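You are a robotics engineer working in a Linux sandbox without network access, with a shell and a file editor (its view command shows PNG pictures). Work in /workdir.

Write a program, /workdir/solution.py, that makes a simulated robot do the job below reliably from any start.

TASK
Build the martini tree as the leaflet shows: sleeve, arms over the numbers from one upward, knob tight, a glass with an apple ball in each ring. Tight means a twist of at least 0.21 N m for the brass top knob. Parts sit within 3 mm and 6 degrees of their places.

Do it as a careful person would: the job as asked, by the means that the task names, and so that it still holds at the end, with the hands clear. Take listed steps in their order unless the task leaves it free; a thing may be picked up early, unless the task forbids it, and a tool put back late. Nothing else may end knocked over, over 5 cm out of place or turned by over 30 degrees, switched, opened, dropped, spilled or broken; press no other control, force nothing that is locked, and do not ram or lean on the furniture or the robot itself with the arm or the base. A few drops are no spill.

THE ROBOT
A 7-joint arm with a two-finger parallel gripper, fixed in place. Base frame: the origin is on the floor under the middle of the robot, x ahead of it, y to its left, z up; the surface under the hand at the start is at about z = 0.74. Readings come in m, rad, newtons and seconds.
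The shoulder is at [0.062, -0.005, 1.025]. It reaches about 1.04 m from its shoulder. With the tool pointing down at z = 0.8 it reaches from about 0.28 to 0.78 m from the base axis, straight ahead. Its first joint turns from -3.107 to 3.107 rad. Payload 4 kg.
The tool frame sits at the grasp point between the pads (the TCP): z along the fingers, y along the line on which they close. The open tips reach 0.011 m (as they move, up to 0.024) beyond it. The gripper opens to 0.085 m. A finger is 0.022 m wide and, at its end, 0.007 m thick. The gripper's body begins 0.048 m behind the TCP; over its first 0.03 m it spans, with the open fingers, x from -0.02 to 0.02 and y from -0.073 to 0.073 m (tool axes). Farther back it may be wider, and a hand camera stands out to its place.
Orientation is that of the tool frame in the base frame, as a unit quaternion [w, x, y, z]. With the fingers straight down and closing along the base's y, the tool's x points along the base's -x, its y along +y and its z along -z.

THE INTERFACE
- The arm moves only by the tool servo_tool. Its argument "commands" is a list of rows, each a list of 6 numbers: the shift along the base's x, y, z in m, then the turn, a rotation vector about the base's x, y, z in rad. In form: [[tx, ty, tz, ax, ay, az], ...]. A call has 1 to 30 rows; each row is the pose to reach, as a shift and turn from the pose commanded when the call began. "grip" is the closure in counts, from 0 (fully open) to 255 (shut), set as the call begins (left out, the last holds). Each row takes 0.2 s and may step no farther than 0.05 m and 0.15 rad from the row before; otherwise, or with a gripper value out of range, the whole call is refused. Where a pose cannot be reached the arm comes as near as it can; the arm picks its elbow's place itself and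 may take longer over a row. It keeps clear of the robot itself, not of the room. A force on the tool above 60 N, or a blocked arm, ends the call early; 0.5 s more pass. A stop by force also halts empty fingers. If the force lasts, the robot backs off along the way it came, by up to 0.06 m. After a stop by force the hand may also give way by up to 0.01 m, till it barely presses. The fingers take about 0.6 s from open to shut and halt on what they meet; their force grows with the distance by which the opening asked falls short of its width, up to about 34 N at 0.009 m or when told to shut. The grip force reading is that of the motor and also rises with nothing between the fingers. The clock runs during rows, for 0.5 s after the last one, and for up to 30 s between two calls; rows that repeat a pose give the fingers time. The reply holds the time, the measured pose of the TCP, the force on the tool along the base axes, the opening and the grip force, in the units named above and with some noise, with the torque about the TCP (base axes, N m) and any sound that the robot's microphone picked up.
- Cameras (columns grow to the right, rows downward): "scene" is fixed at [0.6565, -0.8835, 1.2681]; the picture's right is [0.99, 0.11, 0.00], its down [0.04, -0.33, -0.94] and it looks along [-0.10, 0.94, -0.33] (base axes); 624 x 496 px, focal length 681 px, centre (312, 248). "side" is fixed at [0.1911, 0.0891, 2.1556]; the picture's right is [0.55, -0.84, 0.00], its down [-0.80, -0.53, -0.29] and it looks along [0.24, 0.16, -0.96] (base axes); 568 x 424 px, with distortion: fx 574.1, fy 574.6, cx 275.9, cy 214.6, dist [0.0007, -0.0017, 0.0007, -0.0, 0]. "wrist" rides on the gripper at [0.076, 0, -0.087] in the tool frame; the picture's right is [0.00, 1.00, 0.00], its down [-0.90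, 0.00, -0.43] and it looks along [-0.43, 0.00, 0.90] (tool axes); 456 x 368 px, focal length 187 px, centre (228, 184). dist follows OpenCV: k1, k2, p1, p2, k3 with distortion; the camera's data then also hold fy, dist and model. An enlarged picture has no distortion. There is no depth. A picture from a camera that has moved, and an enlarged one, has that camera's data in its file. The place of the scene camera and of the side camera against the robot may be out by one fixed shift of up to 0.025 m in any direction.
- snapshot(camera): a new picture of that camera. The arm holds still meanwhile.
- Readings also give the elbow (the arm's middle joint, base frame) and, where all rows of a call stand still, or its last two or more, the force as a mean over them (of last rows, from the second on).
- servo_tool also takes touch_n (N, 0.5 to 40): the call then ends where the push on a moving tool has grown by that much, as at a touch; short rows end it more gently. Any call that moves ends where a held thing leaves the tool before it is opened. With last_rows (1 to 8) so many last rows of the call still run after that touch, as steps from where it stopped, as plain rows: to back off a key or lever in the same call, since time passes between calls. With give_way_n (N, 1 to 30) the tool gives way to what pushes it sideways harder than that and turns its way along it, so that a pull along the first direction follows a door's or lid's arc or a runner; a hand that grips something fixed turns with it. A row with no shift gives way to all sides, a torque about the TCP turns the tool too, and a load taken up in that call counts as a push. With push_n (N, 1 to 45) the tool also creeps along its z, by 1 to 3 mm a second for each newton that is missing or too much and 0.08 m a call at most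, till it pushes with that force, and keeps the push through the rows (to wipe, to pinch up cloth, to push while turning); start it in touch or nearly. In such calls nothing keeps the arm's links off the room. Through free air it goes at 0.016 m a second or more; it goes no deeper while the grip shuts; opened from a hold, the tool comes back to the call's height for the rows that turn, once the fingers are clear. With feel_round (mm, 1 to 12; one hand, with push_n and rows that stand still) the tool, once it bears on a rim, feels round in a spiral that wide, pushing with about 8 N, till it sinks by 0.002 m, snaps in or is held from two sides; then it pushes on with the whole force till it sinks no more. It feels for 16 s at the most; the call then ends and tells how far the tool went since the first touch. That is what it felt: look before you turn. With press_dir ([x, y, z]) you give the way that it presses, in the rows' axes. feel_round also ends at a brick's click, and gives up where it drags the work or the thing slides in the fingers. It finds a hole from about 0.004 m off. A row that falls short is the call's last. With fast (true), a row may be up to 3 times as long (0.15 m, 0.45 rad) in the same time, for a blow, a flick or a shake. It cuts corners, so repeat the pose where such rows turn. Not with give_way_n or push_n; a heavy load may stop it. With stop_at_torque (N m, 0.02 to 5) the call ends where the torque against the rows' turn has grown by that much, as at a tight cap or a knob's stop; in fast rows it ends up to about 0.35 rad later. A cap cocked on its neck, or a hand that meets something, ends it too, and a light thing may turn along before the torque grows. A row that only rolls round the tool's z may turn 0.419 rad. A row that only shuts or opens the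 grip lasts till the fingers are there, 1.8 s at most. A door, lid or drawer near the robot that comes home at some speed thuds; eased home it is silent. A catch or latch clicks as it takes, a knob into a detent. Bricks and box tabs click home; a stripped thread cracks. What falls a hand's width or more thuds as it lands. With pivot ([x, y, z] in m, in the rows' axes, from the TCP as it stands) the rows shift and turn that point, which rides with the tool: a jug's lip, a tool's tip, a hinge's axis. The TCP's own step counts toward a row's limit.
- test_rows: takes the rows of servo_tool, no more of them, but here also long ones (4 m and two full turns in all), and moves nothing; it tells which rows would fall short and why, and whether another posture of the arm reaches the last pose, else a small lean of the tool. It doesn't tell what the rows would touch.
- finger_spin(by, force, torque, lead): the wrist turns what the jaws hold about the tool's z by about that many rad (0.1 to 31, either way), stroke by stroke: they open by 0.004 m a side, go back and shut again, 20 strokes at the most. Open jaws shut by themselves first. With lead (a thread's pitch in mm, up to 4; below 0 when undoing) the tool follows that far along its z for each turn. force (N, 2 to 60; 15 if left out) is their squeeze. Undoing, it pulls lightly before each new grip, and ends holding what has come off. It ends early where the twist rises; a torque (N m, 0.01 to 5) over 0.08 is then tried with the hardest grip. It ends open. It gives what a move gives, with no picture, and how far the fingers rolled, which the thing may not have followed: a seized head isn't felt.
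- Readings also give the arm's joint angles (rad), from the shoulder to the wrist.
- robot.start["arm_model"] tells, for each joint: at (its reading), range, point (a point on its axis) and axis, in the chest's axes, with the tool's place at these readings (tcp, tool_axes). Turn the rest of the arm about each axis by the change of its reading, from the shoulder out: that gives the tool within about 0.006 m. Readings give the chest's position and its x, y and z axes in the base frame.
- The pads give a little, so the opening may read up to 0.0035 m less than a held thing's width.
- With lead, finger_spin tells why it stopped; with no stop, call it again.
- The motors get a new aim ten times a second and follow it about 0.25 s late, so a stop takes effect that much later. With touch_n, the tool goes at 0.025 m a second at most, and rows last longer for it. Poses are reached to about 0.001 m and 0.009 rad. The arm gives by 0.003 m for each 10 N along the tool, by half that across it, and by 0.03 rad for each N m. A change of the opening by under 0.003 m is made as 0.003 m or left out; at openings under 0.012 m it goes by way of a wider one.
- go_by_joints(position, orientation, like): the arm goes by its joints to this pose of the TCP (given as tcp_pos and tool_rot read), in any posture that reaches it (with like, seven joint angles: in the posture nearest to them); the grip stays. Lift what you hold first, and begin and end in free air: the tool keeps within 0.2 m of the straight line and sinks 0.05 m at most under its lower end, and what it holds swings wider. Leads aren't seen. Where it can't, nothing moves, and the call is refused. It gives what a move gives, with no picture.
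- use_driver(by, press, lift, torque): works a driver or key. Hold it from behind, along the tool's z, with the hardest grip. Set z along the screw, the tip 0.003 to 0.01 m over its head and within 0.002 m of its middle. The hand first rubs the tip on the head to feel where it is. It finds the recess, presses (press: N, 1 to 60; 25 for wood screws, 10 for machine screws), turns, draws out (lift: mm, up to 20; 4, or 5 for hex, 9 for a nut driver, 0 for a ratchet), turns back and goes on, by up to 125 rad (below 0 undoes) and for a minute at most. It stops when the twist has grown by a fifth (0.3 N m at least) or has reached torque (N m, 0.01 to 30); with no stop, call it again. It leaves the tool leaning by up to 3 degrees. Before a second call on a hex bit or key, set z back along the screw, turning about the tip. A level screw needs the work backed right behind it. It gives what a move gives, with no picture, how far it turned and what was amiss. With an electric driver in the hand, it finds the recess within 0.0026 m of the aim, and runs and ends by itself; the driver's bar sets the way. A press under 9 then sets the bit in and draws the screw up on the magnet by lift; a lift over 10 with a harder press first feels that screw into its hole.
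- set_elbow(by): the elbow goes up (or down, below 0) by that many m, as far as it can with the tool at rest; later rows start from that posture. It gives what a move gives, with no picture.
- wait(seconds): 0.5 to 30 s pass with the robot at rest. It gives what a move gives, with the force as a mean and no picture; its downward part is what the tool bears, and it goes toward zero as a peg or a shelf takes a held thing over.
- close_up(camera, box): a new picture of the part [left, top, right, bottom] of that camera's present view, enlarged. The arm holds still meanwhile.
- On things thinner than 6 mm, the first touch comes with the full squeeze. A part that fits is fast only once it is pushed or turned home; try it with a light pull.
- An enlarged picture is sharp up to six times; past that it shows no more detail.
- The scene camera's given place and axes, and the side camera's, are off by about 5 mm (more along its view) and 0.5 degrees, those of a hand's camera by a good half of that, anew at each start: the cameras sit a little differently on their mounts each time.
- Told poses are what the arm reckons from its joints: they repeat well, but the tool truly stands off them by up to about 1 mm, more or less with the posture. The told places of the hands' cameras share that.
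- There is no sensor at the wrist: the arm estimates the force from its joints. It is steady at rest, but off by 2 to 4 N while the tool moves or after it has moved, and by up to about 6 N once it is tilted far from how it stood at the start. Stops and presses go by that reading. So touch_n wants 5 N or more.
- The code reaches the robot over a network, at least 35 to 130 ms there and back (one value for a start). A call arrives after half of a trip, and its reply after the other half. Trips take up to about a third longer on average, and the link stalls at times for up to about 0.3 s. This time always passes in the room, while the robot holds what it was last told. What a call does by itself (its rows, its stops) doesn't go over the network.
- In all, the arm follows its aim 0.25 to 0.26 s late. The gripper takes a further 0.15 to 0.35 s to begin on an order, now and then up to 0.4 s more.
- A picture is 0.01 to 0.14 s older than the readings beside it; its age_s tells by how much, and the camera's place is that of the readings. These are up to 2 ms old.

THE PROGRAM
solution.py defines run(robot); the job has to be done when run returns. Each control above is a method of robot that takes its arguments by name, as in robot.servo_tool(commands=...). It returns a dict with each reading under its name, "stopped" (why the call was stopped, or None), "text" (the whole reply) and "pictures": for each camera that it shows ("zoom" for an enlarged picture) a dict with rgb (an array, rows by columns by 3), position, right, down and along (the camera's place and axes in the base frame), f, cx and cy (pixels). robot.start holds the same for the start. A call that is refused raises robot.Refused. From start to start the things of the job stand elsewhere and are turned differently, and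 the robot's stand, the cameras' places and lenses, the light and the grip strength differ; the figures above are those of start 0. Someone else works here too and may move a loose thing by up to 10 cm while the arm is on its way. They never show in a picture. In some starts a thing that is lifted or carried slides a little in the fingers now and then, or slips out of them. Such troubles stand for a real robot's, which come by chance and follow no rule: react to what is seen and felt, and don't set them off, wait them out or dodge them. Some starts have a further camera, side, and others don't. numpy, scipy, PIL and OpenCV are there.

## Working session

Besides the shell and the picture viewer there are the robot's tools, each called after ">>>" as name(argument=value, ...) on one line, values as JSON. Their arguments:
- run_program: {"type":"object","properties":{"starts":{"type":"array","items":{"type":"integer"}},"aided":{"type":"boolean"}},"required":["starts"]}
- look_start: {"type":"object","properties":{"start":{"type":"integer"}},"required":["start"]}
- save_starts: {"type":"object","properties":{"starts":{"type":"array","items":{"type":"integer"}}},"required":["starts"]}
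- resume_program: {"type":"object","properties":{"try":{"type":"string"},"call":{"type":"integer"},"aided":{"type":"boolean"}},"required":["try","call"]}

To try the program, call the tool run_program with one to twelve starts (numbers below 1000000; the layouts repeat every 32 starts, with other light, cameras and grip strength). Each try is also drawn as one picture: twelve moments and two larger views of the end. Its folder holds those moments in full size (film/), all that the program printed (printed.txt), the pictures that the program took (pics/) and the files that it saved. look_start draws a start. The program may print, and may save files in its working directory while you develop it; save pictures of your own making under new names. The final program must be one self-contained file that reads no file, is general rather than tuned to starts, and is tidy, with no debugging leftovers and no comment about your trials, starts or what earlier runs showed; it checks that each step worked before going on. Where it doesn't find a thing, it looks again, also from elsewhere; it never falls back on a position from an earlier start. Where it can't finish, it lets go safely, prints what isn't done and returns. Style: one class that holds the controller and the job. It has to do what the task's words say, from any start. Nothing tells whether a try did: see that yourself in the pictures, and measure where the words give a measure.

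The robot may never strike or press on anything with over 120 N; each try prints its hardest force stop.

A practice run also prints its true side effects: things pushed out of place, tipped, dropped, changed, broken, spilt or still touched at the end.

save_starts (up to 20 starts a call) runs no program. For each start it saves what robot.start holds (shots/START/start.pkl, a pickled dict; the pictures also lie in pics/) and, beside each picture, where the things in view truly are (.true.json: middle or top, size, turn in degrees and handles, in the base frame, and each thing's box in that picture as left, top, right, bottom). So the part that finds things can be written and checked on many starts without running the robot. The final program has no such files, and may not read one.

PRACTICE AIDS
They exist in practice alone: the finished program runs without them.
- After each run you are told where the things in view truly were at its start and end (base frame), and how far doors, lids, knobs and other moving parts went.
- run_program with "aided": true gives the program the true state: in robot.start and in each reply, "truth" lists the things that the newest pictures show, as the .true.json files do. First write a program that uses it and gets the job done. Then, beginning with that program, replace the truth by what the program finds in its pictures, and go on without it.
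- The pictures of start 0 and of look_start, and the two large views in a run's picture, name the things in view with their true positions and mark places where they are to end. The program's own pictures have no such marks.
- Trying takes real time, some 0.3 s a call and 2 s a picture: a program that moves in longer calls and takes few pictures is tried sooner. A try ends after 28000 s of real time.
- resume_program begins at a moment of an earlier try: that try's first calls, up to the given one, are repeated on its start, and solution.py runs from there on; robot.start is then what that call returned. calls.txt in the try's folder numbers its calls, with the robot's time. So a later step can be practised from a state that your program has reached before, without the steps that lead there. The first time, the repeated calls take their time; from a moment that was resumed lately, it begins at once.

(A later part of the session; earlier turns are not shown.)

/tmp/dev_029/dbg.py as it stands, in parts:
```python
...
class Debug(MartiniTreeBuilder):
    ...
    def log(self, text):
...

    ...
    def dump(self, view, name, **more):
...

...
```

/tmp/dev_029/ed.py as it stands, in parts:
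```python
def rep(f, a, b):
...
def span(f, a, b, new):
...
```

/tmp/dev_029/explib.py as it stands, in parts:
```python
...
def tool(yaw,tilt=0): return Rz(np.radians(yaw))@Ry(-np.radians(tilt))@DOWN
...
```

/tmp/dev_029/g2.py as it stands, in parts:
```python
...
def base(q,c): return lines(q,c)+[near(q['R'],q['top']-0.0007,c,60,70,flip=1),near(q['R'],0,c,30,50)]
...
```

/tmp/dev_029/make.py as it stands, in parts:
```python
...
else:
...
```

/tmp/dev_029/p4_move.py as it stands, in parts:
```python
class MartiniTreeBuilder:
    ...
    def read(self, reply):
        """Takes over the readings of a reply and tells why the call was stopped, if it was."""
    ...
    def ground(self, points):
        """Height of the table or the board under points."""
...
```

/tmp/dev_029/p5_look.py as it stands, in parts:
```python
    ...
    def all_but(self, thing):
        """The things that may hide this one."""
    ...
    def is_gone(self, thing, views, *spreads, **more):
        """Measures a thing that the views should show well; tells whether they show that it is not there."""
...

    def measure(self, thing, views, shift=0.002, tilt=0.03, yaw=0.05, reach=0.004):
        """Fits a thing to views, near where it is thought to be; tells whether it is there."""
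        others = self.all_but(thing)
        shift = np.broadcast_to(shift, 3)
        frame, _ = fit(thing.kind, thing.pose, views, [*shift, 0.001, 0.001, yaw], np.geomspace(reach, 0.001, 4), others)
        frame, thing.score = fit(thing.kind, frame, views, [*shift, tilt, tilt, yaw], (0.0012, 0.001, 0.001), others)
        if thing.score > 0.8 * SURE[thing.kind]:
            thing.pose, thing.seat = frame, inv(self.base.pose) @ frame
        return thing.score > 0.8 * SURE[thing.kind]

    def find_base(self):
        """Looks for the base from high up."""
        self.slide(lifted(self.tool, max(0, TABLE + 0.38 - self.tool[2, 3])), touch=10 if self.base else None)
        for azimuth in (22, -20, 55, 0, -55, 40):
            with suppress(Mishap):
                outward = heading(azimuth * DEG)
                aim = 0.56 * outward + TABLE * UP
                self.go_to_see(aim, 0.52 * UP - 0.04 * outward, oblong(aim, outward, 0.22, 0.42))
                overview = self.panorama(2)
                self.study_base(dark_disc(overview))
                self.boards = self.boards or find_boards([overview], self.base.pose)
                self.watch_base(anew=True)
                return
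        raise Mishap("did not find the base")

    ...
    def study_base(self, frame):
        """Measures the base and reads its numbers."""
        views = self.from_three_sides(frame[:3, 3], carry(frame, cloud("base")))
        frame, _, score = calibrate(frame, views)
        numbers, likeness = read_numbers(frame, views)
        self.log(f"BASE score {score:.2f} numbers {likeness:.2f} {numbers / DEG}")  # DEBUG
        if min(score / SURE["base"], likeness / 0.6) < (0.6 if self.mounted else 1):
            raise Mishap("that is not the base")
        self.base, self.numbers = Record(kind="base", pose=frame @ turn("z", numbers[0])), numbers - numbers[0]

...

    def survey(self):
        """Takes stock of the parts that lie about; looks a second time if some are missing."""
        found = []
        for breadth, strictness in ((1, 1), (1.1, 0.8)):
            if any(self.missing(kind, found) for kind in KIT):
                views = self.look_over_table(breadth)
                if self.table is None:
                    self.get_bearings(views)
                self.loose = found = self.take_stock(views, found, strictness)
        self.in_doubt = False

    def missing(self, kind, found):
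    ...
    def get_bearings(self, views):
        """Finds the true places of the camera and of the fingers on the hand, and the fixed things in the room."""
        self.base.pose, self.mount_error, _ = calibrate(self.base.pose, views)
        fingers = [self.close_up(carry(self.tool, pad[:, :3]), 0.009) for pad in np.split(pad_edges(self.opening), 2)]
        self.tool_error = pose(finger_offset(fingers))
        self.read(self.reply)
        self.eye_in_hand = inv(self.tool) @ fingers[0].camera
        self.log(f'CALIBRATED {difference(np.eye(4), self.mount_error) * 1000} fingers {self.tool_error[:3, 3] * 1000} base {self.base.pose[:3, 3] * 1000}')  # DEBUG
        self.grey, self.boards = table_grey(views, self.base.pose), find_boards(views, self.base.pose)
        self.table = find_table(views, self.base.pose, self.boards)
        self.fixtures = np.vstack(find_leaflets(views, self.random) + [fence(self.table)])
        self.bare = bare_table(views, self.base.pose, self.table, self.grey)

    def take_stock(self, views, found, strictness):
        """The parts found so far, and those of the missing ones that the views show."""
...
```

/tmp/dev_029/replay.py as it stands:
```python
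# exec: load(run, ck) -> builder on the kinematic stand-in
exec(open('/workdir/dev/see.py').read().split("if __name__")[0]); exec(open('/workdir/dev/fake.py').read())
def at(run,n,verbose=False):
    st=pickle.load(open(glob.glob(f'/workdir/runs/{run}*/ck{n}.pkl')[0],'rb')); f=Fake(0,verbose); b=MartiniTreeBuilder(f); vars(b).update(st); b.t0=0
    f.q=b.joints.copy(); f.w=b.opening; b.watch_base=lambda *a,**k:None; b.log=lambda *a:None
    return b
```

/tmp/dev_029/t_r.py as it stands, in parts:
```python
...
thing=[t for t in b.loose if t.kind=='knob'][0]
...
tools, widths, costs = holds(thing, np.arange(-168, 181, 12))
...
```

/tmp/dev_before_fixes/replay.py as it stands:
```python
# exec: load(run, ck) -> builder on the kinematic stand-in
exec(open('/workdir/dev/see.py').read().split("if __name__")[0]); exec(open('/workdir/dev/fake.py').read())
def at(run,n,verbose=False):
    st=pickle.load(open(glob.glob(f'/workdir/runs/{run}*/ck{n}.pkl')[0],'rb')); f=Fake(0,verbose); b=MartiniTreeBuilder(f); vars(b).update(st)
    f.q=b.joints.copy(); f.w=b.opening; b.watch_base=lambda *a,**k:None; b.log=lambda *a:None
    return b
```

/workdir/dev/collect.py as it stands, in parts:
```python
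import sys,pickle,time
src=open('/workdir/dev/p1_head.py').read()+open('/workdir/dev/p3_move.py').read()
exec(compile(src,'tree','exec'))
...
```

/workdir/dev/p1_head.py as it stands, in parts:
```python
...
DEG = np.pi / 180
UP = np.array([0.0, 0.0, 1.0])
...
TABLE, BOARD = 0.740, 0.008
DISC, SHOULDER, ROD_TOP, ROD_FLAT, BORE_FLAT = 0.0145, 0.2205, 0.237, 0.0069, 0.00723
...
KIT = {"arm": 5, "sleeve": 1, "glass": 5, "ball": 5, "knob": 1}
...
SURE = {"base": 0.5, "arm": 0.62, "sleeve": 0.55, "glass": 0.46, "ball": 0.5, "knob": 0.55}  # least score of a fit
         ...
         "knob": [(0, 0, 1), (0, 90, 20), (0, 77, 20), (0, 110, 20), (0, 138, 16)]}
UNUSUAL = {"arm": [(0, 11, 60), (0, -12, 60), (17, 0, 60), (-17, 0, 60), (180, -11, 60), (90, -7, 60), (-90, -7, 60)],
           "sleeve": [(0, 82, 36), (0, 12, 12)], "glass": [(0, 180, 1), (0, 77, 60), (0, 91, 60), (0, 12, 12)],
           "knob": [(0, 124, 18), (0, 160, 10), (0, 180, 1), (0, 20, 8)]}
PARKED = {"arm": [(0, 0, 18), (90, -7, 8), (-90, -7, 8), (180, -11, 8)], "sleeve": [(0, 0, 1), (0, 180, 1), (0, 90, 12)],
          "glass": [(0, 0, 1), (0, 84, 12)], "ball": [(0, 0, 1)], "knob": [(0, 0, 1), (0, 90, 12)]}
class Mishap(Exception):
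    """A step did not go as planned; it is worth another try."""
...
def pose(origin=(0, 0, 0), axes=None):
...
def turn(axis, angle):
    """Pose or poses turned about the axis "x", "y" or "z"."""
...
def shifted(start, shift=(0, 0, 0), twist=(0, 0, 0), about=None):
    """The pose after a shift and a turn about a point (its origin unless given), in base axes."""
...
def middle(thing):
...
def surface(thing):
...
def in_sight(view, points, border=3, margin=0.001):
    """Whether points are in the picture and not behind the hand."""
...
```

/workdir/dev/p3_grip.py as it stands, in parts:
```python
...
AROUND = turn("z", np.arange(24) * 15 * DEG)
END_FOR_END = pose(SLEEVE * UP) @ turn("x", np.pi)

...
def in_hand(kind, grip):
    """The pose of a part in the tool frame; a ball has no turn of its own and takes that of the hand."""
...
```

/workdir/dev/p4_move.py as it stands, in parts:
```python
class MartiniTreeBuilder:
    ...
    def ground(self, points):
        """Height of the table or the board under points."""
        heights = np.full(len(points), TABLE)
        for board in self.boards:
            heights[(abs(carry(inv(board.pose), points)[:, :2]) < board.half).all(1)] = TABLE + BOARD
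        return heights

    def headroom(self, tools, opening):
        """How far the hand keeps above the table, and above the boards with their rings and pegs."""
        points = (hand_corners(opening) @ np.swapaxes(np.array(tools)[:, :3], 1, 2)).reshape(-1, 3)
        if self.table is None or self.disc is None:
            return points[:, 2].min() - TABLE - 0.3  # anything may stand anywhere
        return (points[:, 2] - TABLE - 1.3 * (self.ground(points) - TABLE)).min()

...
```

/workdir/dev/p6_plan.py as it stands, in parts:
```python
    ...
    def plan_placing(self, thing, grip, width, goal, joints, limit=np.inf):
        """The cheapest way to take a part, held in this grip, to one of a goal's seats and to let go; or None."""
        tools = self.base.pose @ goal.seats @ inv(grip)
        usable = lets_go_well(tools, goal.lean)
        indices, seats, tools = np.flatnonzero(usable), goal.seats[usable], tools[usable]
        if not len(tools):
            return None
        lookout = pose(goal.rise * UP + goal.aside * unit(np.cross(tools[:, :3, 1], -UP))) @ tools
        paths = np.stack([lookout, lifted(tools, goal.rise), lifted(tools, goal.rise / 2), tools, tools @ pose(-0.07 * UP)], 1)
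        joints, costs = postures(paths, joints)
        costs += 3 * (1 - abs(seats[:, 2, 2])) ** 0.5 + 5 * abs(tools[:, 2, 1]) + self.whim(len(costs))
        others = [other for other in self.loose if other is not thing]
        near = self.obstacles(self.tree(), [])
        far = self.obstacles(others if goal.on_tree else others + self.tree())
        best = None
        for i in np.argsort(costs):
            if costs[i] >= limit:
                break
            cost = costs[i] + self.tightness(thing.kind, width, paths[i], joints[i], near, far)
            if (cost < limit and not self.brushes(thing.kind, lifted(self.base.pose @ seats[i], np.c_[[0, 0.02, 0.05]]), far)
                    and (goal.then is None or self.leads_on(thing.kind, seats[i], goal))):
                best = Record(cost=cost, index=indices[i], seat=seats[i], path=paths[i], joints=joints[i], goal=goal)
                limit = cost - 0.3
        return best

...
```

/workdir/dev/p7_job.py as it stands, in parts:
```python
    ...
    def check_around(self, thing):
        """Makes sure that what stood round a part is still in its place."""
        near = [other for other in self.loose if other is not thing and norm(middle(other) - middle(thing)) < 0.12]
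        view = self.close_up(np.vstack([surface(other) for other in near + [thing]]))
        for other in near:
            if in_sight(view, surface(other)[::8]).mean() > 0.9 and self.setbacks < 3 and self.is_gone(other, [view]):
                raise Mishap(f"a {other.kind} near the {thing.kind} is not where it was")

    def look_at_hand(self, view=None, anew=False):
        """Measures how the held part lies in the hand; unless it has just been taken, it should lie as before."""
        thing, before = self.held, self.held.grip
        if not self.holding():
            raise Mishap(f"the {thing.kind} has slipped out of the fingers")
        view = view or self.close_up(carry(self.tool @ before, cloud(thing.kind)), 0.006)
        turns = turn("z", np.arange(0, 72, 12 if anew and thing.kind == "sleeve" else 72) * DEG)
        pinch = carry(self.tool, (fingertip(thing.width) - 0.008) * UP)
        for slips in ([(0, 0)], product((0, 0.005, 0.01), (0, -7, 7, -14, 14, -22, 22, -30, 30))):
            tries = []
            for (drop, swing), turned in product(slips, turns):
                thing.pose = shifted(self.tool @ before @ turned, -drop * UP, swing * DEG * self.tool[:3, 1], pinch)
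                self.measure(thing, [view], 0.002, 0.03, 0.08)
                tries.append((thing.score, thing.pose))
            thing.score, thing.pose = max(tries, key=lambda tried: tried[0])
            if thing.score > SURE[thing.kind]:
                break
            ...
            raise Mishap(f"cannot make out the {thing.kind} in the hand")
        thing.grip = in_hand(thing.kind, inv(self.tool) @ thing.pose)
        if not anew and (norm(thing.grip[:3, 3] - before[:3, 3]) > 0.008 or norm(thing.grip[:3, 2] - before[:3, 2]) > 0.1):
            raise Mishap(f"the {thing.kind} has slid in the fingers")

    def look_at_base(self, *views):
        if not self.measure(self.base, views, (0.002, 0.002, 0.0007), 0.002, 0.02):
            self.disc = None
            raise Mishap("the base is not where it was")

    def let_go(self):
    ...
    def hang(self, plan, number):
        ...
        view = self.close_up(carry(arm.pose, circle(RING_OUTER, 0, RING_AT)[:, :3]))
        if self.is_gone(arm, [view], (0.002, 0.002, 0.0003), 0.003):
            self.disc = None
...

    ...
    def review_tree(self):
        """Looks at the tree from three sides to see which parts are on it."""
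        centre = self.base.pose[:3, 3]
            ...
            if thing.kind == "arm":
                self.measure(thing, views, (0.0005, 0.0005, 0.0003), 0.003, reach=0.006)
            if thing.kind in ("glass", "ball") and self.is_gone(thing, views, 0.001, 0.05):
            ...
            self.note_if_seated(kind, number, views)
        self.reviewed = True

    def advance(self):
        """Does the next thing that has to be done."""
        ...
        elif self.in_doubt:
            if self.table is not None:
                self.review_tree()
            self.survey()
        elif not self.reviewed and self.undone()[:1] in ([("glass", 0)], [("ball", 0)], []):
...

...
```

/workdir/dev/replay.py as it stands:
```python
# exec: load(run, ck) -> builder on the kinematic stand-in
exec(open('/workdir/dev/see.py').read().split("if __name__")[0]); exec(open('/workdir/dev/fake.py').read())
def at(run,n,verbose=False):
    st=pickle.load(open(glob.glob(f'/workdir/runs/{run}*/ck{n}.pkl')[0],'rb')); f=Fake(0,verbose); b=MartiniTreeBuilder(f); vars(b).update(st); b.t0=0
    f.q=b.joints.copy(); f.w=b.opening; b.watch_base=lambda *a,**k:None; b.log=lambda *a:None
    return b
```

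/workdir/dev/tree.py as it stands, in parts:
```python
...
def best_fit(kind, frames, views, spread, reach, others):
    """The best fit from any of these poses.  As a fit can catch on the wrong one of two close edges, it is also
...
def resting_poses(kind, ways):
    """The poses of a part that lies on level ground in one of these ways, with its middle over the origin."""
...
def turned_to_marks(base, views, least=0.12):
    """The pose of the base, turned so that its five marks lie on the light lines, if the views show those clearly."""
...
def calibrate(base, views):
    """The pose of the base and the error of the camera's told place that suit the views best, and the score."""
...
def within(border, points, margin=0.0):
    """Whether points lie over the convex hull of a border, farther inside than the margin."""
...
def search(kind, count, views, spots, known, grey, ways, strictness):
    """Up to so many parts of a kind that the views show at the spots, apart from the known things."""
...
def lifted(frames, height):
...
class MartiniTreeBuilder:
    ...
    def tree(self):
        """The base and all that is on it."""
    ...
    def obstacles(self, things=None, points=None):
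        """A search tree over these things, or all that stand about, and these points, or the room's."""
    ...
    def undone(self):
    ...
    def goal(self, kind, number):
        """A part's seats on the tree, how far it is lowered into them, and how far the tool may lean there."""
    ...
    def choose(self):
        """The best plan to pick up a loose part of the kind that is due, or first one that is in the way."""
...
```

```bash
cd /workdir; cat > /tmp/e2.py <<'EOF'
exec(open('/workdir/dev/ed.py').read())
rep('p6_plan.py','np.cross(tools[:, :3, 1], -UP)','np.cross(tools[:, :3, 1], UP)')
rep('p1_head.py','(180, -11, 60)','(180, 11, 60)')
rep('p1_head.py','(180, -11, 8)','(180, 11, 8)')
span('p5_look.py','    def measure(self, thing','    def find_base','''    def measure(self, thing, views, shift=0.002, tilt=0.03, yaw=0.05, reach=0.004, starts=None):
        """Fits a thing to views, near where it is thought to be or near one of the starts; tells whether it is there."""
        starts, spread = [thing.pose] if starts is None else starts, [*np.broadcast_to(shift, 3), tilt, tilt, yaw]
        frame, thing.score = best_fit(thing.kind, starts, views, spread, reach, self.all_but(thing))
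        if thing.score > 0.8 * SURE[thing.kind]:
            thing.pose, thing.seat = frame, inv(self.base.pose) @ frame
        return thing.score > 0.8 * SURE[thing.kind]

''')
rep('p5_look.py','''        frame, _, score = calibrate(frame, views)
        numbers''','''        frame, _, score = calibrate(frame, views)
        frame = turned_to_marks(frame, views)
        numbers''')
rep('p5_look.py','''        self.base.pose, self.mount_error, _ = calibrate(self.base.pose, views)
''','''        frame, self.mount_error, _ = calibrate(self.base.pose, views)
        self.base.pose = turned_to_marks(frame, views)
''')
rep('p7_job.py','''(0.002, 0.002, 0.0007), 0.002, 0.02):
            self.disc = None
            raise Mishap("the base is not where it was")
''','''(0.002, 0.002, 0.0007), 0.002, 0.001):
            self.disc = None
            raise Mishap("the base is not where it was")
        self.base.pose = turned_to_marks(self.base.pose, views)
''')
span('p7_job.py','            tries = []\n','        thing.grip = in_hand(thing.kind, inv(self.tool) @ thing.pose)\n        if not anew','''            starts = [shifted(self.tool @ before @ turned, -drop * UP, swing * DEG * self.tool[:3, 1], pinch)
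                      for (drop, swing), turned in product(slips, turns)]
            thing.pose = starts[0]
            seen = self.measure(thing, [view], 0.002, 0.03, 0.08, starts=starts)
            if thing.score > SURE[thing.kind]:
                break
        if not seen:
            raise Mishap(f"cannot make out the {thing.kind} in the hand")
''')
rep('p7_job.py','''            if in_sight(view, surface(other)[::8]).mean() > 0.9 and self.setbacks < 3 and self.is_gone(other, [view]):
''','''            if (in_sight(view, surface(other)[::8]).mean() > 0.9 and self.setbacks < 3
                    and self.is_gone(other, [view], (0.002, 0.002, 0.0001), 0.002)):
''')
rep('p7_job.py','self.is_gone(arm, [view], (0.002, 0.002, 0.0003), 0.003):','self.is_gone(arm, [view], (0.002, 0.002, 0.0003), 0.003, starts=arm.pose @ PLAY):')
rep('p7_job.py','self.measure(thing, views, (0.0005, 0.0005, 0.0003), 0.003, reach=0.006)','self.measure(thing, views, (0.0005, 0.0005, 0.0003), 0.003, starts=thing.pose @ PLAY)')
rep('p3_grip.py','END_FOR_END = ','PLAY = turn("z", np.array([0, -2.5, 2.5]) * DEG)  # how an arm may stand on the rod\nEND_FOR_END = ')
# ground
rep('p4_move.py','''        """Height of the table or the board under points."""''','''        """Height of the table, the board or the base's disc under points."""''')
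rep('p4_move.py','''= TABLE + BOARD
        return heights''','''= TABLE + BOARD
        heights[norm(points[:, :2] - self.base.pose[:2, 3], axis=1) < 0.075] = TABLE + DISC
        return heights''')
rep('p4_move.py','''        return (points[:, 2] - TABLE - 1.3 * (self.ground(points) - TABLE)).min()''','''        ground = self.ground(points)
        return (points[:, 2] - ground - 0.0025 * (ground > TABLE)).min()''')
# survey with the tree's views
rep('p5_look.py','''    def survey(self):
        """Takes stock of the parts that lie about; looks a second time if some are missing."""
        found = []
''','''    def survey(self):
        """Takes stock of the parts on the tree and those that lie about; looks a second time if some are missing."""
        found, of_the_tree = [], [] if self.table is None else self.review_tree()
''')
rep('p5_look.py','self.take_stock(views, found, strictness)','self.take_stock(views + of_the_tree, found, strictness)')
rep('p7_job.py','''            if self.table is not None:
                self.review_tree()
''','')
rep('p7_job.py','''to see which parts are on it."""''','''to see which parts are on it, and gives the views."""''')
rep('p7_job.py','''        self.reviewed = True
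''','''        self.reviewed = True
        return views
''')
EOF
python /tmp/e2.py; python dev/make.py; cat dev/lib.py | head -30; cat dev/t_r.py; ls runs/ | tail -12; python dev/sum.py 029 1500
```

```text
# exec this: loads the program pieces and the dataset helpers
import sys,time,glob,os
sys.path.insert(0,'/workdir/dev')
def source(): return ''.join(open(f).read() for f in sorted(glob.glob('/workdir/dev/p[0-9]_*.py')))
open('/workdir/dev/tree.py','w').write(source())
exec(compile(source(),'/workdir/dev/tree.py','exec'))
import data; from data import STARTS,bgr; from mont import mont; from truths import things as true_things
np.set_printoptions(precision=3,suppress=True,linewidth=170)
def load(s,name,err=np.eye(4)):
    v=data.load(s,name)
    if name[:4] in('surv','over'):
        im=v.image; H,W=368,456
        for r in range(2):
            for c in range(im.shape[1]//W):
                t=im[r*H:(r+1)*H,c*W:(c+1)*W]
                if c: t*=np.median((im[r*H:(r+1)*H,c*W-1]+1)/(t[:,0]+1))
                elif r: t*=np.median((im[r*H-1,c*W:(c+1)*W]+1)/(t[0]+1))
    v.edges,v.noise=edge_field(v.image); v.planes=None; v.camera=v.told@err
    return v
def true_pose(t):
    k={'martini tree base':'base','long brass sleeve':'sleeve','brass tree arm':'arm','tasting glass':'glass','apple ball':'ball'}[t['name']]
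    return k,np.array(t['centre'])
def draw(v,things,scale=1):
    im=cv2.resize(bgr(v),None,fx=scale,fy=scale,interpolation=cv2.INTER_CUBIC)
    for t in things:
        e=visible_outline(v,t.kind,t.pose)
        for u in project(v,carry(t.pose,e[:,:3])): cv2.circle(im,(int(((u[0]+.5)*scale-.5)*8),int(((u[1]+.5)*scale-.5)*8)),6,(0,0,255),-1,cv2.LINE_AA,3)
        if len(e) and hasattr(t,'score'):
            u=project(v,carry(t.pose,MIDDLE[t.kind]))*scale; cv2.putText(im,f'{t.kind[0]}{t.score:.2f}',(int(u[0])+10,int(u[1])-15),0,0.5,(255,0,0),1)
    return im
exec(open('/workdir/dev/replay.py').read())
b=at('029_start4',353)
thing=[t for t in b.loose if t.kind=='knob'][0]
print(thing.pose)
tools, widths, costs = holds(thing, np.arange(-168, 181, 12))
paths = np.stack([drawn_off(thing.pose @ tools, height) for height in (0.08, 0.04, 0)], 1)
joints, effort = postures(paths, b.joints)
near = b.obstacles([thing], []); far = b.obstacles([o for o in b.tree() + b.loose if o is not thing])
goal=b.parking('knob',b.goal('knob',0))
for i in range(len(tools)):
    g=inv(tools[i]); t=between(paths[i]); op=widths[i]+SLACK['knob']; lean=np.degrees(np.arctan2(g[0, 2], -g[2, 2]))
    if abs(paths[i][-1][2,1])<0.1 and abs(lean)<80 and widths[i]>0.029: 
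        p=b.plan_placing(thing,g,widths[i],goal,joints[i,0])
        print(f"lean {lean:.0f} z {paths[i][-1][:3,2]} eff {effort[i]:.1f} head {b.headroom(t,widths[i])*1000:.1f} far {b.clearance(t,op,far,0.02)*1000:.1f} near {b.clearance(t,op,near,0.004)*1000:.1f} elbow {b.elbow_room(joints[i],far):.3f}", p and p.cost)
025_start12
026_start12
027_start12
028_start12
029_start10
029_start16
029_start2
029_start21
029_start30
029_start4
029_start7
029_start8
029_start10 | ['The martini tree is built.', 'real 1151 cpu 98 calls 841']
    stock17; 108 refused; park knob; 518(glass 4) stop:: the force on the tool changed b; 521(glass 4) stop:: the force on the tool changed b; 544(ball 0,ck539)  a ball near the ball is not where it was; stock5; 727(ball 4,ck727)  found no ball that can be gripped; stock1
029_start16 | ['Not done: arm 5, knob 1, glass 1, glass 2, glass 3, glass 4, glass 5, ball 1, ball 2, ball 3, ball 4, ball 5.', 'real 2756 cpu 958 calls 2078']
    stock17; 102(sleeve 0) stop:eft the tool; the commanded pose ; 102(sleeve 0,ck99)  the held thing left the tool; the commanded pose is now the measured ; stock17; park sleeve; 252(arm 0) stop:eft the tool; the commanded pose ; 252(arm 0,ck251)  the held thing left the tool; the commanded pose is now the measured ; stock16; 347 refused; 381(arm 1) stop:eft the tool; the commanded pose ; 381(arm 1,ck380)  the held thing left the tool; the commanded pose is now the measured ; stock15; 474 refused; 557(arm 4,ck557)  found no arm that can be gripped; stock12; 634(arm 4,ck634)  found no arm that can be gripped; stock12; 710(arm 4,ck710)  found no arm that can be gripped; stock12; 786(arm 4,ck786)  found no arm that can be gripped; stock12; 862(arm 4,ck862)  found no arm that can be gripped; stock12; 938(arm 4,ck938)  found no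 arm that can be gripped; stock12; 1014(arm 4,ck1014)  found no arm that can be gripped; stock12; 1090(arm 4,ck1090)  found no arm that can be gripped; stock12; 1166(arm 4,ck1166)  found no arm that can be gripped; stock12; 1242(arm 4,ck1242)  found no arm that can be gripped; stock12; 1318(arm 4,ck1318)  found no arm that can be gripped; stock12; 1394(arm 4,ck1394)  found no arm that can be gripped; stock12; 1470(arm 4,ck1470)  found no arm that can be gripped; stock12; 1546(arm 4,ck1546)  found no arm that can be gripped; stock12; 1622(arm 4,ck1622)  found no arm that can be gripped; stock12; 1698(arm 4,ck1698)  found no arm that can be gripped; stock12; 1774
029_start2 | ['The martini tree is built.', 'real 1959 cpu 189 calls 1638']
    stock17; park glass; 160 refused; 299(arm 4) stop:: the force on the tool changed b; 300(arm 4) stop:: the force on the tool changed b; 302(arm 4) stop:: the force on the tool changed b; 305(arm 4) stop:: the force on the tool changed b; 340(knob 0,ck328)  the knob has slid in the fingers; 351(knob 0,ck342)  the knob is not where it was let go; stock11; 499(glass 0) stop:: the force on the tool changed b; 565(glass 2) stop:: the force on the tool changed b; 568(glass 2) stop:: the force on the tool changed b; 571(glass 2) stop:: the force on the tool changed b; 574(glass 2) stop:: the force on the tool changed b; 577(glass 2) stop:: the force on the tool changed b; 580(glass 2) stop:: the force on the tool changed b; 583(glass 2) stop:: the force on the tool changed b; 586(glass 2) stop:: the force on the tool changed b; 586(glass 2,ck556)  the glass does not go in; 596(glass 2) stop:: the force on the tool changed b; 599(glass 2) stop:: the force on the tool changed b; 602(glass 2) stop:: the force on the tool changed b; 605(glass 2)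 stop:: the force on the tool changed b; 608(glass 2) stop:: the force on the tool changed b; 611(glass 2) stop:: the force on the tool changed b; 614(glass 2) stop:: the force on the tool changed b; 617(glass 2) stop:: the force on the tool changed b; 617(glass 2,ck588)  the glass does not go in; 624(glass 2,ck619)  the ring is not where it was; 728(glass 3) stop:: the force on the tool changed b; 731(glass 3) stop:: the force on the tool change
029_start21 | ['The martini tree is built.', 'real 1043 cpu 86 calls 755']
    stock17; 195 refused; 592(ball 3,ck592)  found no ball that can be gripped; stock2
029_start30 | ['The martini tree is built.', 'real 1719 cpu 138 calls 1465']
    stock17; 296(knob 0,ck282)  the knob is not where it was; stock11; 446(glass 0) stop:: the force on the tool changed b; 508(glass 2) stop:: the force on the tool changed b; 511(glass 2) stop:: the force on the tool changed b; 514(glass 2) stop:: the force on the tool changed b; 517(glass 2) stop:: the force on the tool changed b; 520(glass 2) stop:: the force on the tool changed b; 523(glass 2) stop:: the force on the tool changed b; 526(glass 2) stop:: the force on the tool changed b; 529(glass 2) stop:: the force on the tool changed b; 529(glass 2,ck499)  the glass does not go in; 539(glass 2) stop:: the force on the tool changed b; 542(glass 2) stop:: the force on the tool changed b; 545(glass 2) stop:: the force on the tool changed b; 548(glass 2) stop:: the force on the tool changed b; 551(glass 2) stop:: the force on the tool changed b; 554(glass 2) stop:: the force on the tool changed b; 557(glass 2) stop:: the force on the tool changed b; 560(glass 2) stop:: the force on the tool changed b; 560(glass 2,ck531)  the glass does not go in; 570(glass 2) stop:: the force on the tool changed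 b; 573(glass 2) stop:: the force on the tool changed b; 576(glass 2) stop:: the force on the tool changed b; park glass; 804(ball 3) stop:: the force on the tool changed b; 1183(ball 4) stop:: the force on the tool changed b; 1249(ball 4) stop:: the force on the tool changed b; 1337(ball 4) stop:: the force on the tool changed b; 1403(ball 4) stop:: the force on the tool changed b
029_start4 | ['The martini tree is built.', 'real 3030 cpu 320 calls 2541']
    stock17; park glass; park knob; park knob; park knob; park knob; park knob; park knob; 508(glass 0,ck500)  the ring is not where it was; 600(glass 1) stop:: the force on the tool changed b; 603(glass 1) stop:: the force on the tool changed b; 606(glass 1) stop:: the force on the tool changed b; 609(glass 1) stop:: the force on the tool changed b; 612(glass 1) stop:: the force on the tool changed b; 615(glass 1) stop:: the force on the tool changed b; 618(glass 1) stop:: the force on the tool changed b; 621(glass 1) stop:: the force on the tool changed b; 621(glass 1,ck590)  the glass does not go in; 659(glass 2,ck652)  the ring is not where it was; 719(glass 2,ck711)  the ring is not where it was; 779(glass 2,ck771)  the ring is not where it was; 891(glass 3,ck885)  the ring is not where it was; 950(glass 3,ck943)  the ring is not where it was; 1009(glass 3,ck1002)  the ring is not where it was; 1090(glass 3,ck1084)  the ring is not where it was; 1149(glass 3,ck1142)  the ring is not where it was; 1238(glass 4,ck1232)  the ring is not where it was; 1295(glass 4,ck1289)  the ring is not where it was; 1355(glass 4) stop:: the force on the tool changed b; 1358(glass 4) stop:: the force on the tool changed b; 1361(glass 4) stop:: the force on the tool changed b; 1364(glass 4) stop:: the force on the tool changed b; 1367(glass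 4) stop:: the force on the tool changed b; 1370(glass 4) stop:: the force on the tool changed b; 1373(glass 4) stop:: the force on the tool changed b; 1376(
029_start7 | ['Not done: knob 1, glass 1, glass 2, glass 3, glass 4, glass 5, ball 1, ball 2, ball 3, ball 4, ball 5.', 'real 2682 cpu 565 calls 2813']
    stock17; 170 refused; 213(arm 2) stop:: the force on the tool changed b; 216(arm 2) stop:: the force on the tool changed b; 219(arm 2) stop:: the force on the tool changed b; 222(arm 2) stop:: the force on the tool changed b; 311(knob 0) stop:: the held thing left the tool; t; 311(knob 0,ck296)  stopped in row 8: the held thing left the tool; the commanded pose is; stock10; stock11; 452(knob 0,ck452)  found no knob that can be gripped; stock11; 528(knob 0,ck528)  found no knob that can be gripped; stock10; stock11; 667(knob 0,ck667)  found no knob that can be gripped; stock11; 743(knob 0,ck743)  found no knob that can be gripped; stock10; stock10; 882(knob 0,ck882)  found no knob that can be gripped; stock10; stock11; 1021(knob 0,ck1021)  found no knob that can be gripped; stock10; stock10; 1160(knob 0,ck1160)  found no knob that can be gripped; stock10; stock11; park knob; 1306(knob 0,ck1299)  the knob is not where it was; stock10; stock11; 1446(knob 0,ck1446)  found no knob that can be gripped; stock10; stock11; park knob; 1593(knob 0,ck1586)  the knob is not where it was; stock11; 1670(knob 0,ck1670)  found no knob that can be gripped; stock10; stock11; 1809(knob 0,ck1809)  found no knob that can be gripped; stock11; 1885(knob 0,ck1885)  found no knob that can be gripped; stock10; stock10; 2025(knob 0,ck2025)  found no knob that can be gripped; stock10; stock11; 2164(knob 0,ck2164)  found no knob that can be gripped; stock10; stock11; 2303(knob 0,ck2303)  found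 no knob tha
029_start8 | ['The martini tree is built.', 'real 1027 cpu 84 calls 674']
    stock17; 97(sleeve 0,ck94)  the base has been moved; 508(glass 4) stop:: the force on the tool changed b
```

```bash
cd /workdir; export OMP_NUM_THREADS=1; cat > dev/t_r.py <<'EOF'
exec(open('/workdir/dev/replay.py').read())
def show(plan):
    g=inv(plan.path[-1])@plan.thing.pose
    return f"{plan.thing.kind} cost {plan.cost:.1f} w{plan.width*1000:.0f} toolz {plan.path[-1][:3,2]} {'tree' if plan.placing.goal.on_tree else 'park'} seatz {plan.placing.seat[2,:3]} away {plan.away}"
for a in sys.argv[1:]:
    run,n=a.split(':'); b=at(run,n); due=b.undone()[0]
    print(run,n,due,[(t.kind,middle(t).round(3),t.pose[2,:3].round(2)) for t in b.loose if t.kind==due[0]],'base',b.base.pose[:3,3])
    b.setbacks=0; t=time.process_time()
    try: p=b.choose(); print('   ',show(p),f'{time.process_time()-t:.1f}s')
    except Mishap as e: print('   ',e,f'{time.process_time()-t:.1f}s')
EOF
python dev/t_r.py 029_start16:634 029_start7:452 029_start7:528 029_start4:353 029_start10:727 029_start21:592
```

```text
029_start16 634 ('arm', 4) [('arm', array([0.26, 0.11, 0.76]), array([ 0.13, -0.99,  0.  ]))] base [ 0.49 -0.05  0.74]
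    arm cost 7.6 w28 toolz [-0.3  -0.1  -0.95] park seatz [ 0.13 -0.99  0.  ] away [ 0. -0.  1.] 14.9s
029_start7 452 ('knob', 0) [('knob', array([0.43, 0.33, 0.75]), array([-0.98,  0.11,  0.17]))] base [0.48 0.25 0.74]
    knob cost 3.6 w30 toolz [ 0.39 -0.58 -0.72] park seatz [ 0. -0.  1.] away [-0.39  0.58  0.72] 0.4s
029_start7 528 ('knob', 0) [('knob', array([0.43, 0.33, 0.75]), array([-0.97,  0.16,  0.17]))] base [0.48 0.25 0.74]
    knob cost 3.6 w30 toolz [ 0.39 -0.58 -0.72] park seatz [ 0. -0.  1.] away [-0.39  0.58  0.72] 0.4s
029_start4 353 ('knob', 0) [('knob', array([ 0.42, -0.48,  0.75]), array([-0.71, -0.71, -0.05]))] base [ 0.49 -0.02  0.74]
    knob cost 5.1 w30 toolz [ 0.06 -0.   -1.  ] park seatz [-0.71 -0.71  0.  ] away [0. 0. 1.] 36.7s
029_start10 727 ('ball', 4) [('ball', array([0.62, 0.1 , 0.75]), array([-0.  , -0.02,  1.  ]))] base [0.53 0.36 0.74]
    found no ball that can be gripped 0.6s
029_start21 592 ('ball', 3) [('ball', array([ 0.43, -0.4 ,  0.75]), array([-0.02, -0.  ,  1.  ])), ('ball', array([ 0.35, -0.42,  0.76]), array([0., 0., 1.]))] base [ 0.52 -0.05  0.74]
    found no ball that can be gripped 2.4s
```

```bash
cd /workdir; export OMP_NUM_THREADS=1; cat > dev/t_drop.py <<'EOF'
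exec(open('/workdir/dev/replay.py').read())
import re
rng=np.random.default_rng(int(sys.argv[1])); N=int(sys.argv[2])
runs=['029_start8','029_start10','029_start21','029_start30','029_start2','029_start4']
cks={}
for r in runs:
    for l in open(f'/workdir/runs/{r}/log.txt'):
        m=re.search(r'CHECKPOINT ck(\d+) STEP (\w+) (\d) +real',l)
        if m and int(m.group(1))>80 and m.group(2)!='end': cks[r,m.group(2),m.group(3)]=int(m.group(1))
DROP={'arm':[(0,0,72),(0,0,72),(180,11,60),(90,-7,60),(-90,-7,60)],'sleeve':[(0,0,1),(0,90,36)],'glass':[(0,84,60),(0,180,1)],'ball':[(0,0,1)],'knob':[(0,0,1),(0,90,20),(0,77,20),(0,110,20),(0,138,16)]}
keys=list(cks); kinds=sys.argv[3].split(',') if len(sys.argv)>3 else list(KIT)
for trial in range(N):
    kind=kinds[trial%len(kinds)]; ks=[k for k in keys if k[1]==kind]; key=ks[rng.integers(len(ks))]
    b=at(key[0],cks[key]); b.setbacks=0
    if b.held or b.in_doubt: continue
    mine=[t for t in b.loose if t.kind==kind]
    if not mine: continue
    thing=mine[0]; b.loose=[t for t in b.loose if t.kind!=kind]+[thing]
    rests=resting_poses(kind,DROP); src=middle(thing)
    for _ in range(200):
        p=src+(b.base.pose[:3,3]-src)*rng.uniform(0,1)+rng.normal(0,0.08,3); p[2]=0
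        thing.pose=pose(p)@rests[rng.integers(len(rests))]; s=surface(thing); g=b.ground(s)
        if np.ptp(g)>0 and rng.random()<0.97: continue
        thing.pose=lifted(thing.pose,(g-s[:,2]).max())
        if b.obstacles([o for o in b.tree()+b.loose if o is not thing]).query(surface(thing))[0].min()>0.002 and within(b.table,surface(thing)).all(): break
    t=time.process_time(); chain=[]; start=f"{key} at {middle(thing).round(2)} r{norm(middle(thing)[:2]):.2f} dbase {norm((middle(thing)-b.base.pose[:3,3])[:2]):.2f} up{thing.pose[2,:3].round(1)}"
    pose0=thing.pose.copy()
    for hop in range(5):
        try: p=b.choose()
        except Mishap as e: chain.append('NONE'); break
        if p.placing.goal.on_tree: chain.append(f'tree{p.cost:.0f}'); break
        chain.append(f"{p.thing.kind}{'' if p.thing is thing else '*'}{p.cost:.0f}"); p.thing.pose=b.base.pose@p.placing.seat
    ok=chain[-1].startswith('tree')
    if not ok: pickle.dump((key[0],cks[key],kind,pose0),open(f'/tmp/drop_{sys.argv[1]}_{trial}.pkl','wb'))
    print('ok  ' if ok else f'FAIL{trial}',start,chain,f'{time.process_time()-t:.0f}s',flush=True)
EOF
(timeout 560 python dev/t_drop.py 1 40 > /tmp/d1.txt 2>&1 &) ; timeout 560 python dev/t_drop.py 2 40 > /tmp/d2.txt 2>&1; sleep 5; cat /tmp/d1.txt /tmp/d2.txt
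```

```text
ok   ('029_start21', 'arm', '4') at [ 0.3  -0.2   0.75] r0.36 dbase 0.26 up[0. 0. 1.] ['tree1'] 1s
ok   ('029_start4', 'sleeve', '0') at [0.64 0.07 0.75] r0.65 dbase 0.18 up[-1.  0.  0.] ['tree2'] 0s
ok   ('029_start30', 'glass', '0') at [ 0.52 -0.31  0.76] r0.60 dbase 0.14 up[-1.   0.   0.1] ['glass8', 'tree3'] 1s
ok   ('029_start30', 'ball', '2') at [ 0.45 -0.35  0.75] r0.57 dbase 0.19 up[0. 0. 1.] ['tree0'] 0s
ok   ('029_start4', 'knob', '0') at [ 0.37 -0.1   0.76] r0.38 dbase 0.15 up[-0.7  0.  -0.7] ['knob10', 'knob3', 'tree1'] 266s
ok   ('029_start30', 'arm', '4') at [0.47 0.03 0.76] r0.47 dbase 0.22 up[0. 0. 1.] ['tree2'] 1s
ok   ('029_start2', 'sleeve', '0') at [0.36 0.1  0.75] r0.37 dbase 0.21 up[-1.  0.  0.] ['tree1'] 0s
ok   ('029_start21', 'glass', '1') at [ 0.39 -0.25  0.76] r0.46 dbase 0.24 up[-1.   0.   0.1] ['tree1'] 0s
ok   ('029_start10', 'ball', '4') at [0.54 0.18 0.75] r0.57 dbase 0.18 up[0. 0. 1.] ['tree0'] 0s
ok   ('029_start30', 'knob', '0') at [ 0.63 -0.08  0.76] r0.63 dbase 0.13 up[-1.  0.  0.] ['knob3', 'tree1'] 0s
ok   ('029_start10', 'arm', '3') at [0.3  0.52 0.77] r0.60 dbase 0.29 up[0.1 1.  0. ] ['tree4'] 0s
ok   ('029_start8', 'sleeve', '0') at [0.31 0.69 0.75] r0.76 dbase 0.41 up[-1.  0.  0.] ['tree3'] 0s
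ok   ('029_start10', 'glass', '1') at [0.64 0.17 0.77] r0.66 dbase 0.22 up[-1.   0.   0.1] ['glass6', 'tree1'] 5s
ok   ('029_start10', 'ball', '0') at [0.55 0.2  0.75] r0.58 dbase 0.16 up[0. 0. 1.] ['tree0'] 0s
ok   ('029_start2', 'knob', '0') at [0.32 0.39 0.76] r0.51 dbase 0.21 up[-1.  0.  0.] ['knob3', 'tree0'] 0s
ok   ('029_start30', 'arm', '0') at [0.41 0.04 0.76] r0.41 dbase 0.26 up[0. 0. 1.] ['tree2'] 0s
ok   ('029_start10', 'sleeve', '0') at [0.37 0.45 0.75] r0.59 dbase 0.19 up[-1.  0.  0.] ['tree2'] 0s
ok   ('029_start30', 'glass', '4') at [ 0.57 -0.35  0.76] r0.66 dbase 0.17 up[-1.   0.   0.1] ['glass6', 'tree4'] 1s
ok   ('029_start2', 'ball', '3') at [0.6  0.03 0.76] r0.60 dbase 0.27 up[0. 0. 1.] ['tree1'] 0s
ok   ('029_start2', 'knob', '0') at [0.12 0.53 0.76] r0.55 dbase 0.45 up[-0.9  0.  -0.3] ['knob6', 'knob4', 'tree0'] 80s
ok   ('029_start4', 'arm', '0') at [ 0.32 -0.04  0.75] r0.32 dbase 0.17 up[0. 0. 1.] ['tree1'] 0s
ok   ('029_start2', 'sleeve', '0') at [0.53 0.45 0.75] r0.69 dbase 0.19 up[-1.  0.  0.] ['sleeve5', 'tree1'] 2s
ok   ('029_start10', 'glass', '4') at [0.47 0.21 0.76] r0.52 dbase 0.16 up[-1.   0.   0.1] ['tree1'] 0s
ok   ('029_start4', 'ball', '1') at [ 0.52 -0.11  0.75] r0.53 dbase 0.10 up[0. 0. 1.] ['tree4'] 1s
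ok   ('029_start30', 'knob', '0') at [ 0.43 -0.14  0.76] r0.45 dbase 0.13 up[-1.   0.   0.2] ['knob7', 'knob1', 'tree0'] 15s
ok   ('029_start21', 'arm', '3') at [0.56 0.04 0.76] r0.56 dbase 0.10 up[ 0.1 -1.   0. ] ['tree6'] 0s
ok   ('029_start21', 'sleeve', '0') at [ 0.55 -0.16  0.75] r0.58 dbase 0.12 up[-1.  0.  0.] ['tree3'] 0s
FAIL7 ('029_start10', 'glass', '2') at [0.67 0.42 0.76] r0.79 dbase 0.15 up[-1.   0.   0.1] ['NONE'] 1s
ok   ('029_start8', 'ball', '2') at [0.48 0.18 0.75] r0.52 dbase 0.14 up[0. 0. 1.] ['tree0'] 0s
ok   ('029_start30', 'knob', '0') at [0.47 0.06 0.77] r0.48 dbase 0.25 up[-0.9  0.  -0.3] ['knob6', 'knob3', 'tree0'] 311s
ok   ('029_start30', 'arm', '3') at [0.33 0.01 0.77] r0.33 dbase 0.28 up[ 0.1 -1.   0. ] ['arm7', 'arm3', 'tree1'] 31s
ok   ('029_start30', 'sleeve', '0') at [ 0.39 -0.16  0.75] r0.42 dbase 0.16 up[-1.  0.  0.] ['tree1'] 0s
ok   ('029_start10', 'glass', '0') at [0.69 0.16 0.77] r0.71 dbase 0.25 up[-1.   0.   0.1] ['glass6', 'tree2'] 2s
ok   ('029_start10', 'ball', '3') at [0.38 0.33 0.75] r0.50 dbase 0.16 up[0. 0. 1.] ['tree1'] 0s
ok   ('029_start4', 'knob', '0') at [ 0.28 -0.43  0.76] r0.51 dbase 0.47 up[-1.  0.  0.] ['knob2', 'tree1'] 0s
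ok   ('029_start10', 'arm', '3') at [0.45 0.57 0.76] r0.73 dbase 0.23 up[0. 0. 1.] ['tree1'] 0s
ok   ('029_start21', 'sleeve', '0') at [0.6  0.04 0.75] r0.60 dbase 0.13 up[-1.  0.  0.] ['tree4'] 0s
ok   ('029_start8', 'glass', '1') at [0.6  0.1  0.77] r0.61 dbase 0.28 up[-1.   0.   0.1] ['tree2'] 0s
ok   ('029_start10', 'ball', '0') at [0.44 0.17 0.75] r0.48 dbase 0.21 up[0. 0. 1.] ['tree0'] 0s
ok   ('029_start21', 'knob', '0') at [ 0.4  -0.03  0.76] r0.41 dbase 0.11 up[-0.9  0.  -0.3] ['knob12', 'knob2', 'tree0'] 21s
ok   ('029_start10', 'arm', '3') at [0.26 0.42 0.77] r0.50 dbase 0.29 up[ 0.1 -1.   0. ] ['arm4', 'tree1'] 8s
ok   ('029_start21', 'sleeve', '0') at [0.57 0.05 0.75] r0.58 dbase 0.12 up[-1.  0.  0.] ['tree4'] 0s
ok   ('029_start2', 'glass', '4') at [0.42 0.19 0.76] r0.46 dbase 0.10 up[-1.   0.   0.1] ['tree6'] 0s
ok   ('029_start10', 'ball', '2') at [ 0.69 -0.07  0.75] r0.70 dbase 0.46 up[0. 0. 1.] ['tree0'] 0s
```

```bash
cd /workdir; python dev/make.py; free -m; df -h /workdir | tail -1; du -sh runs
```

```text
               total        used        free      shared  buff/cache   available
Mem:            3984         405        3489          13         349        3579
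Swap:              0           0           0
/dev/vda        252G  6.5G   75G   8% /
4.9G	runs
```

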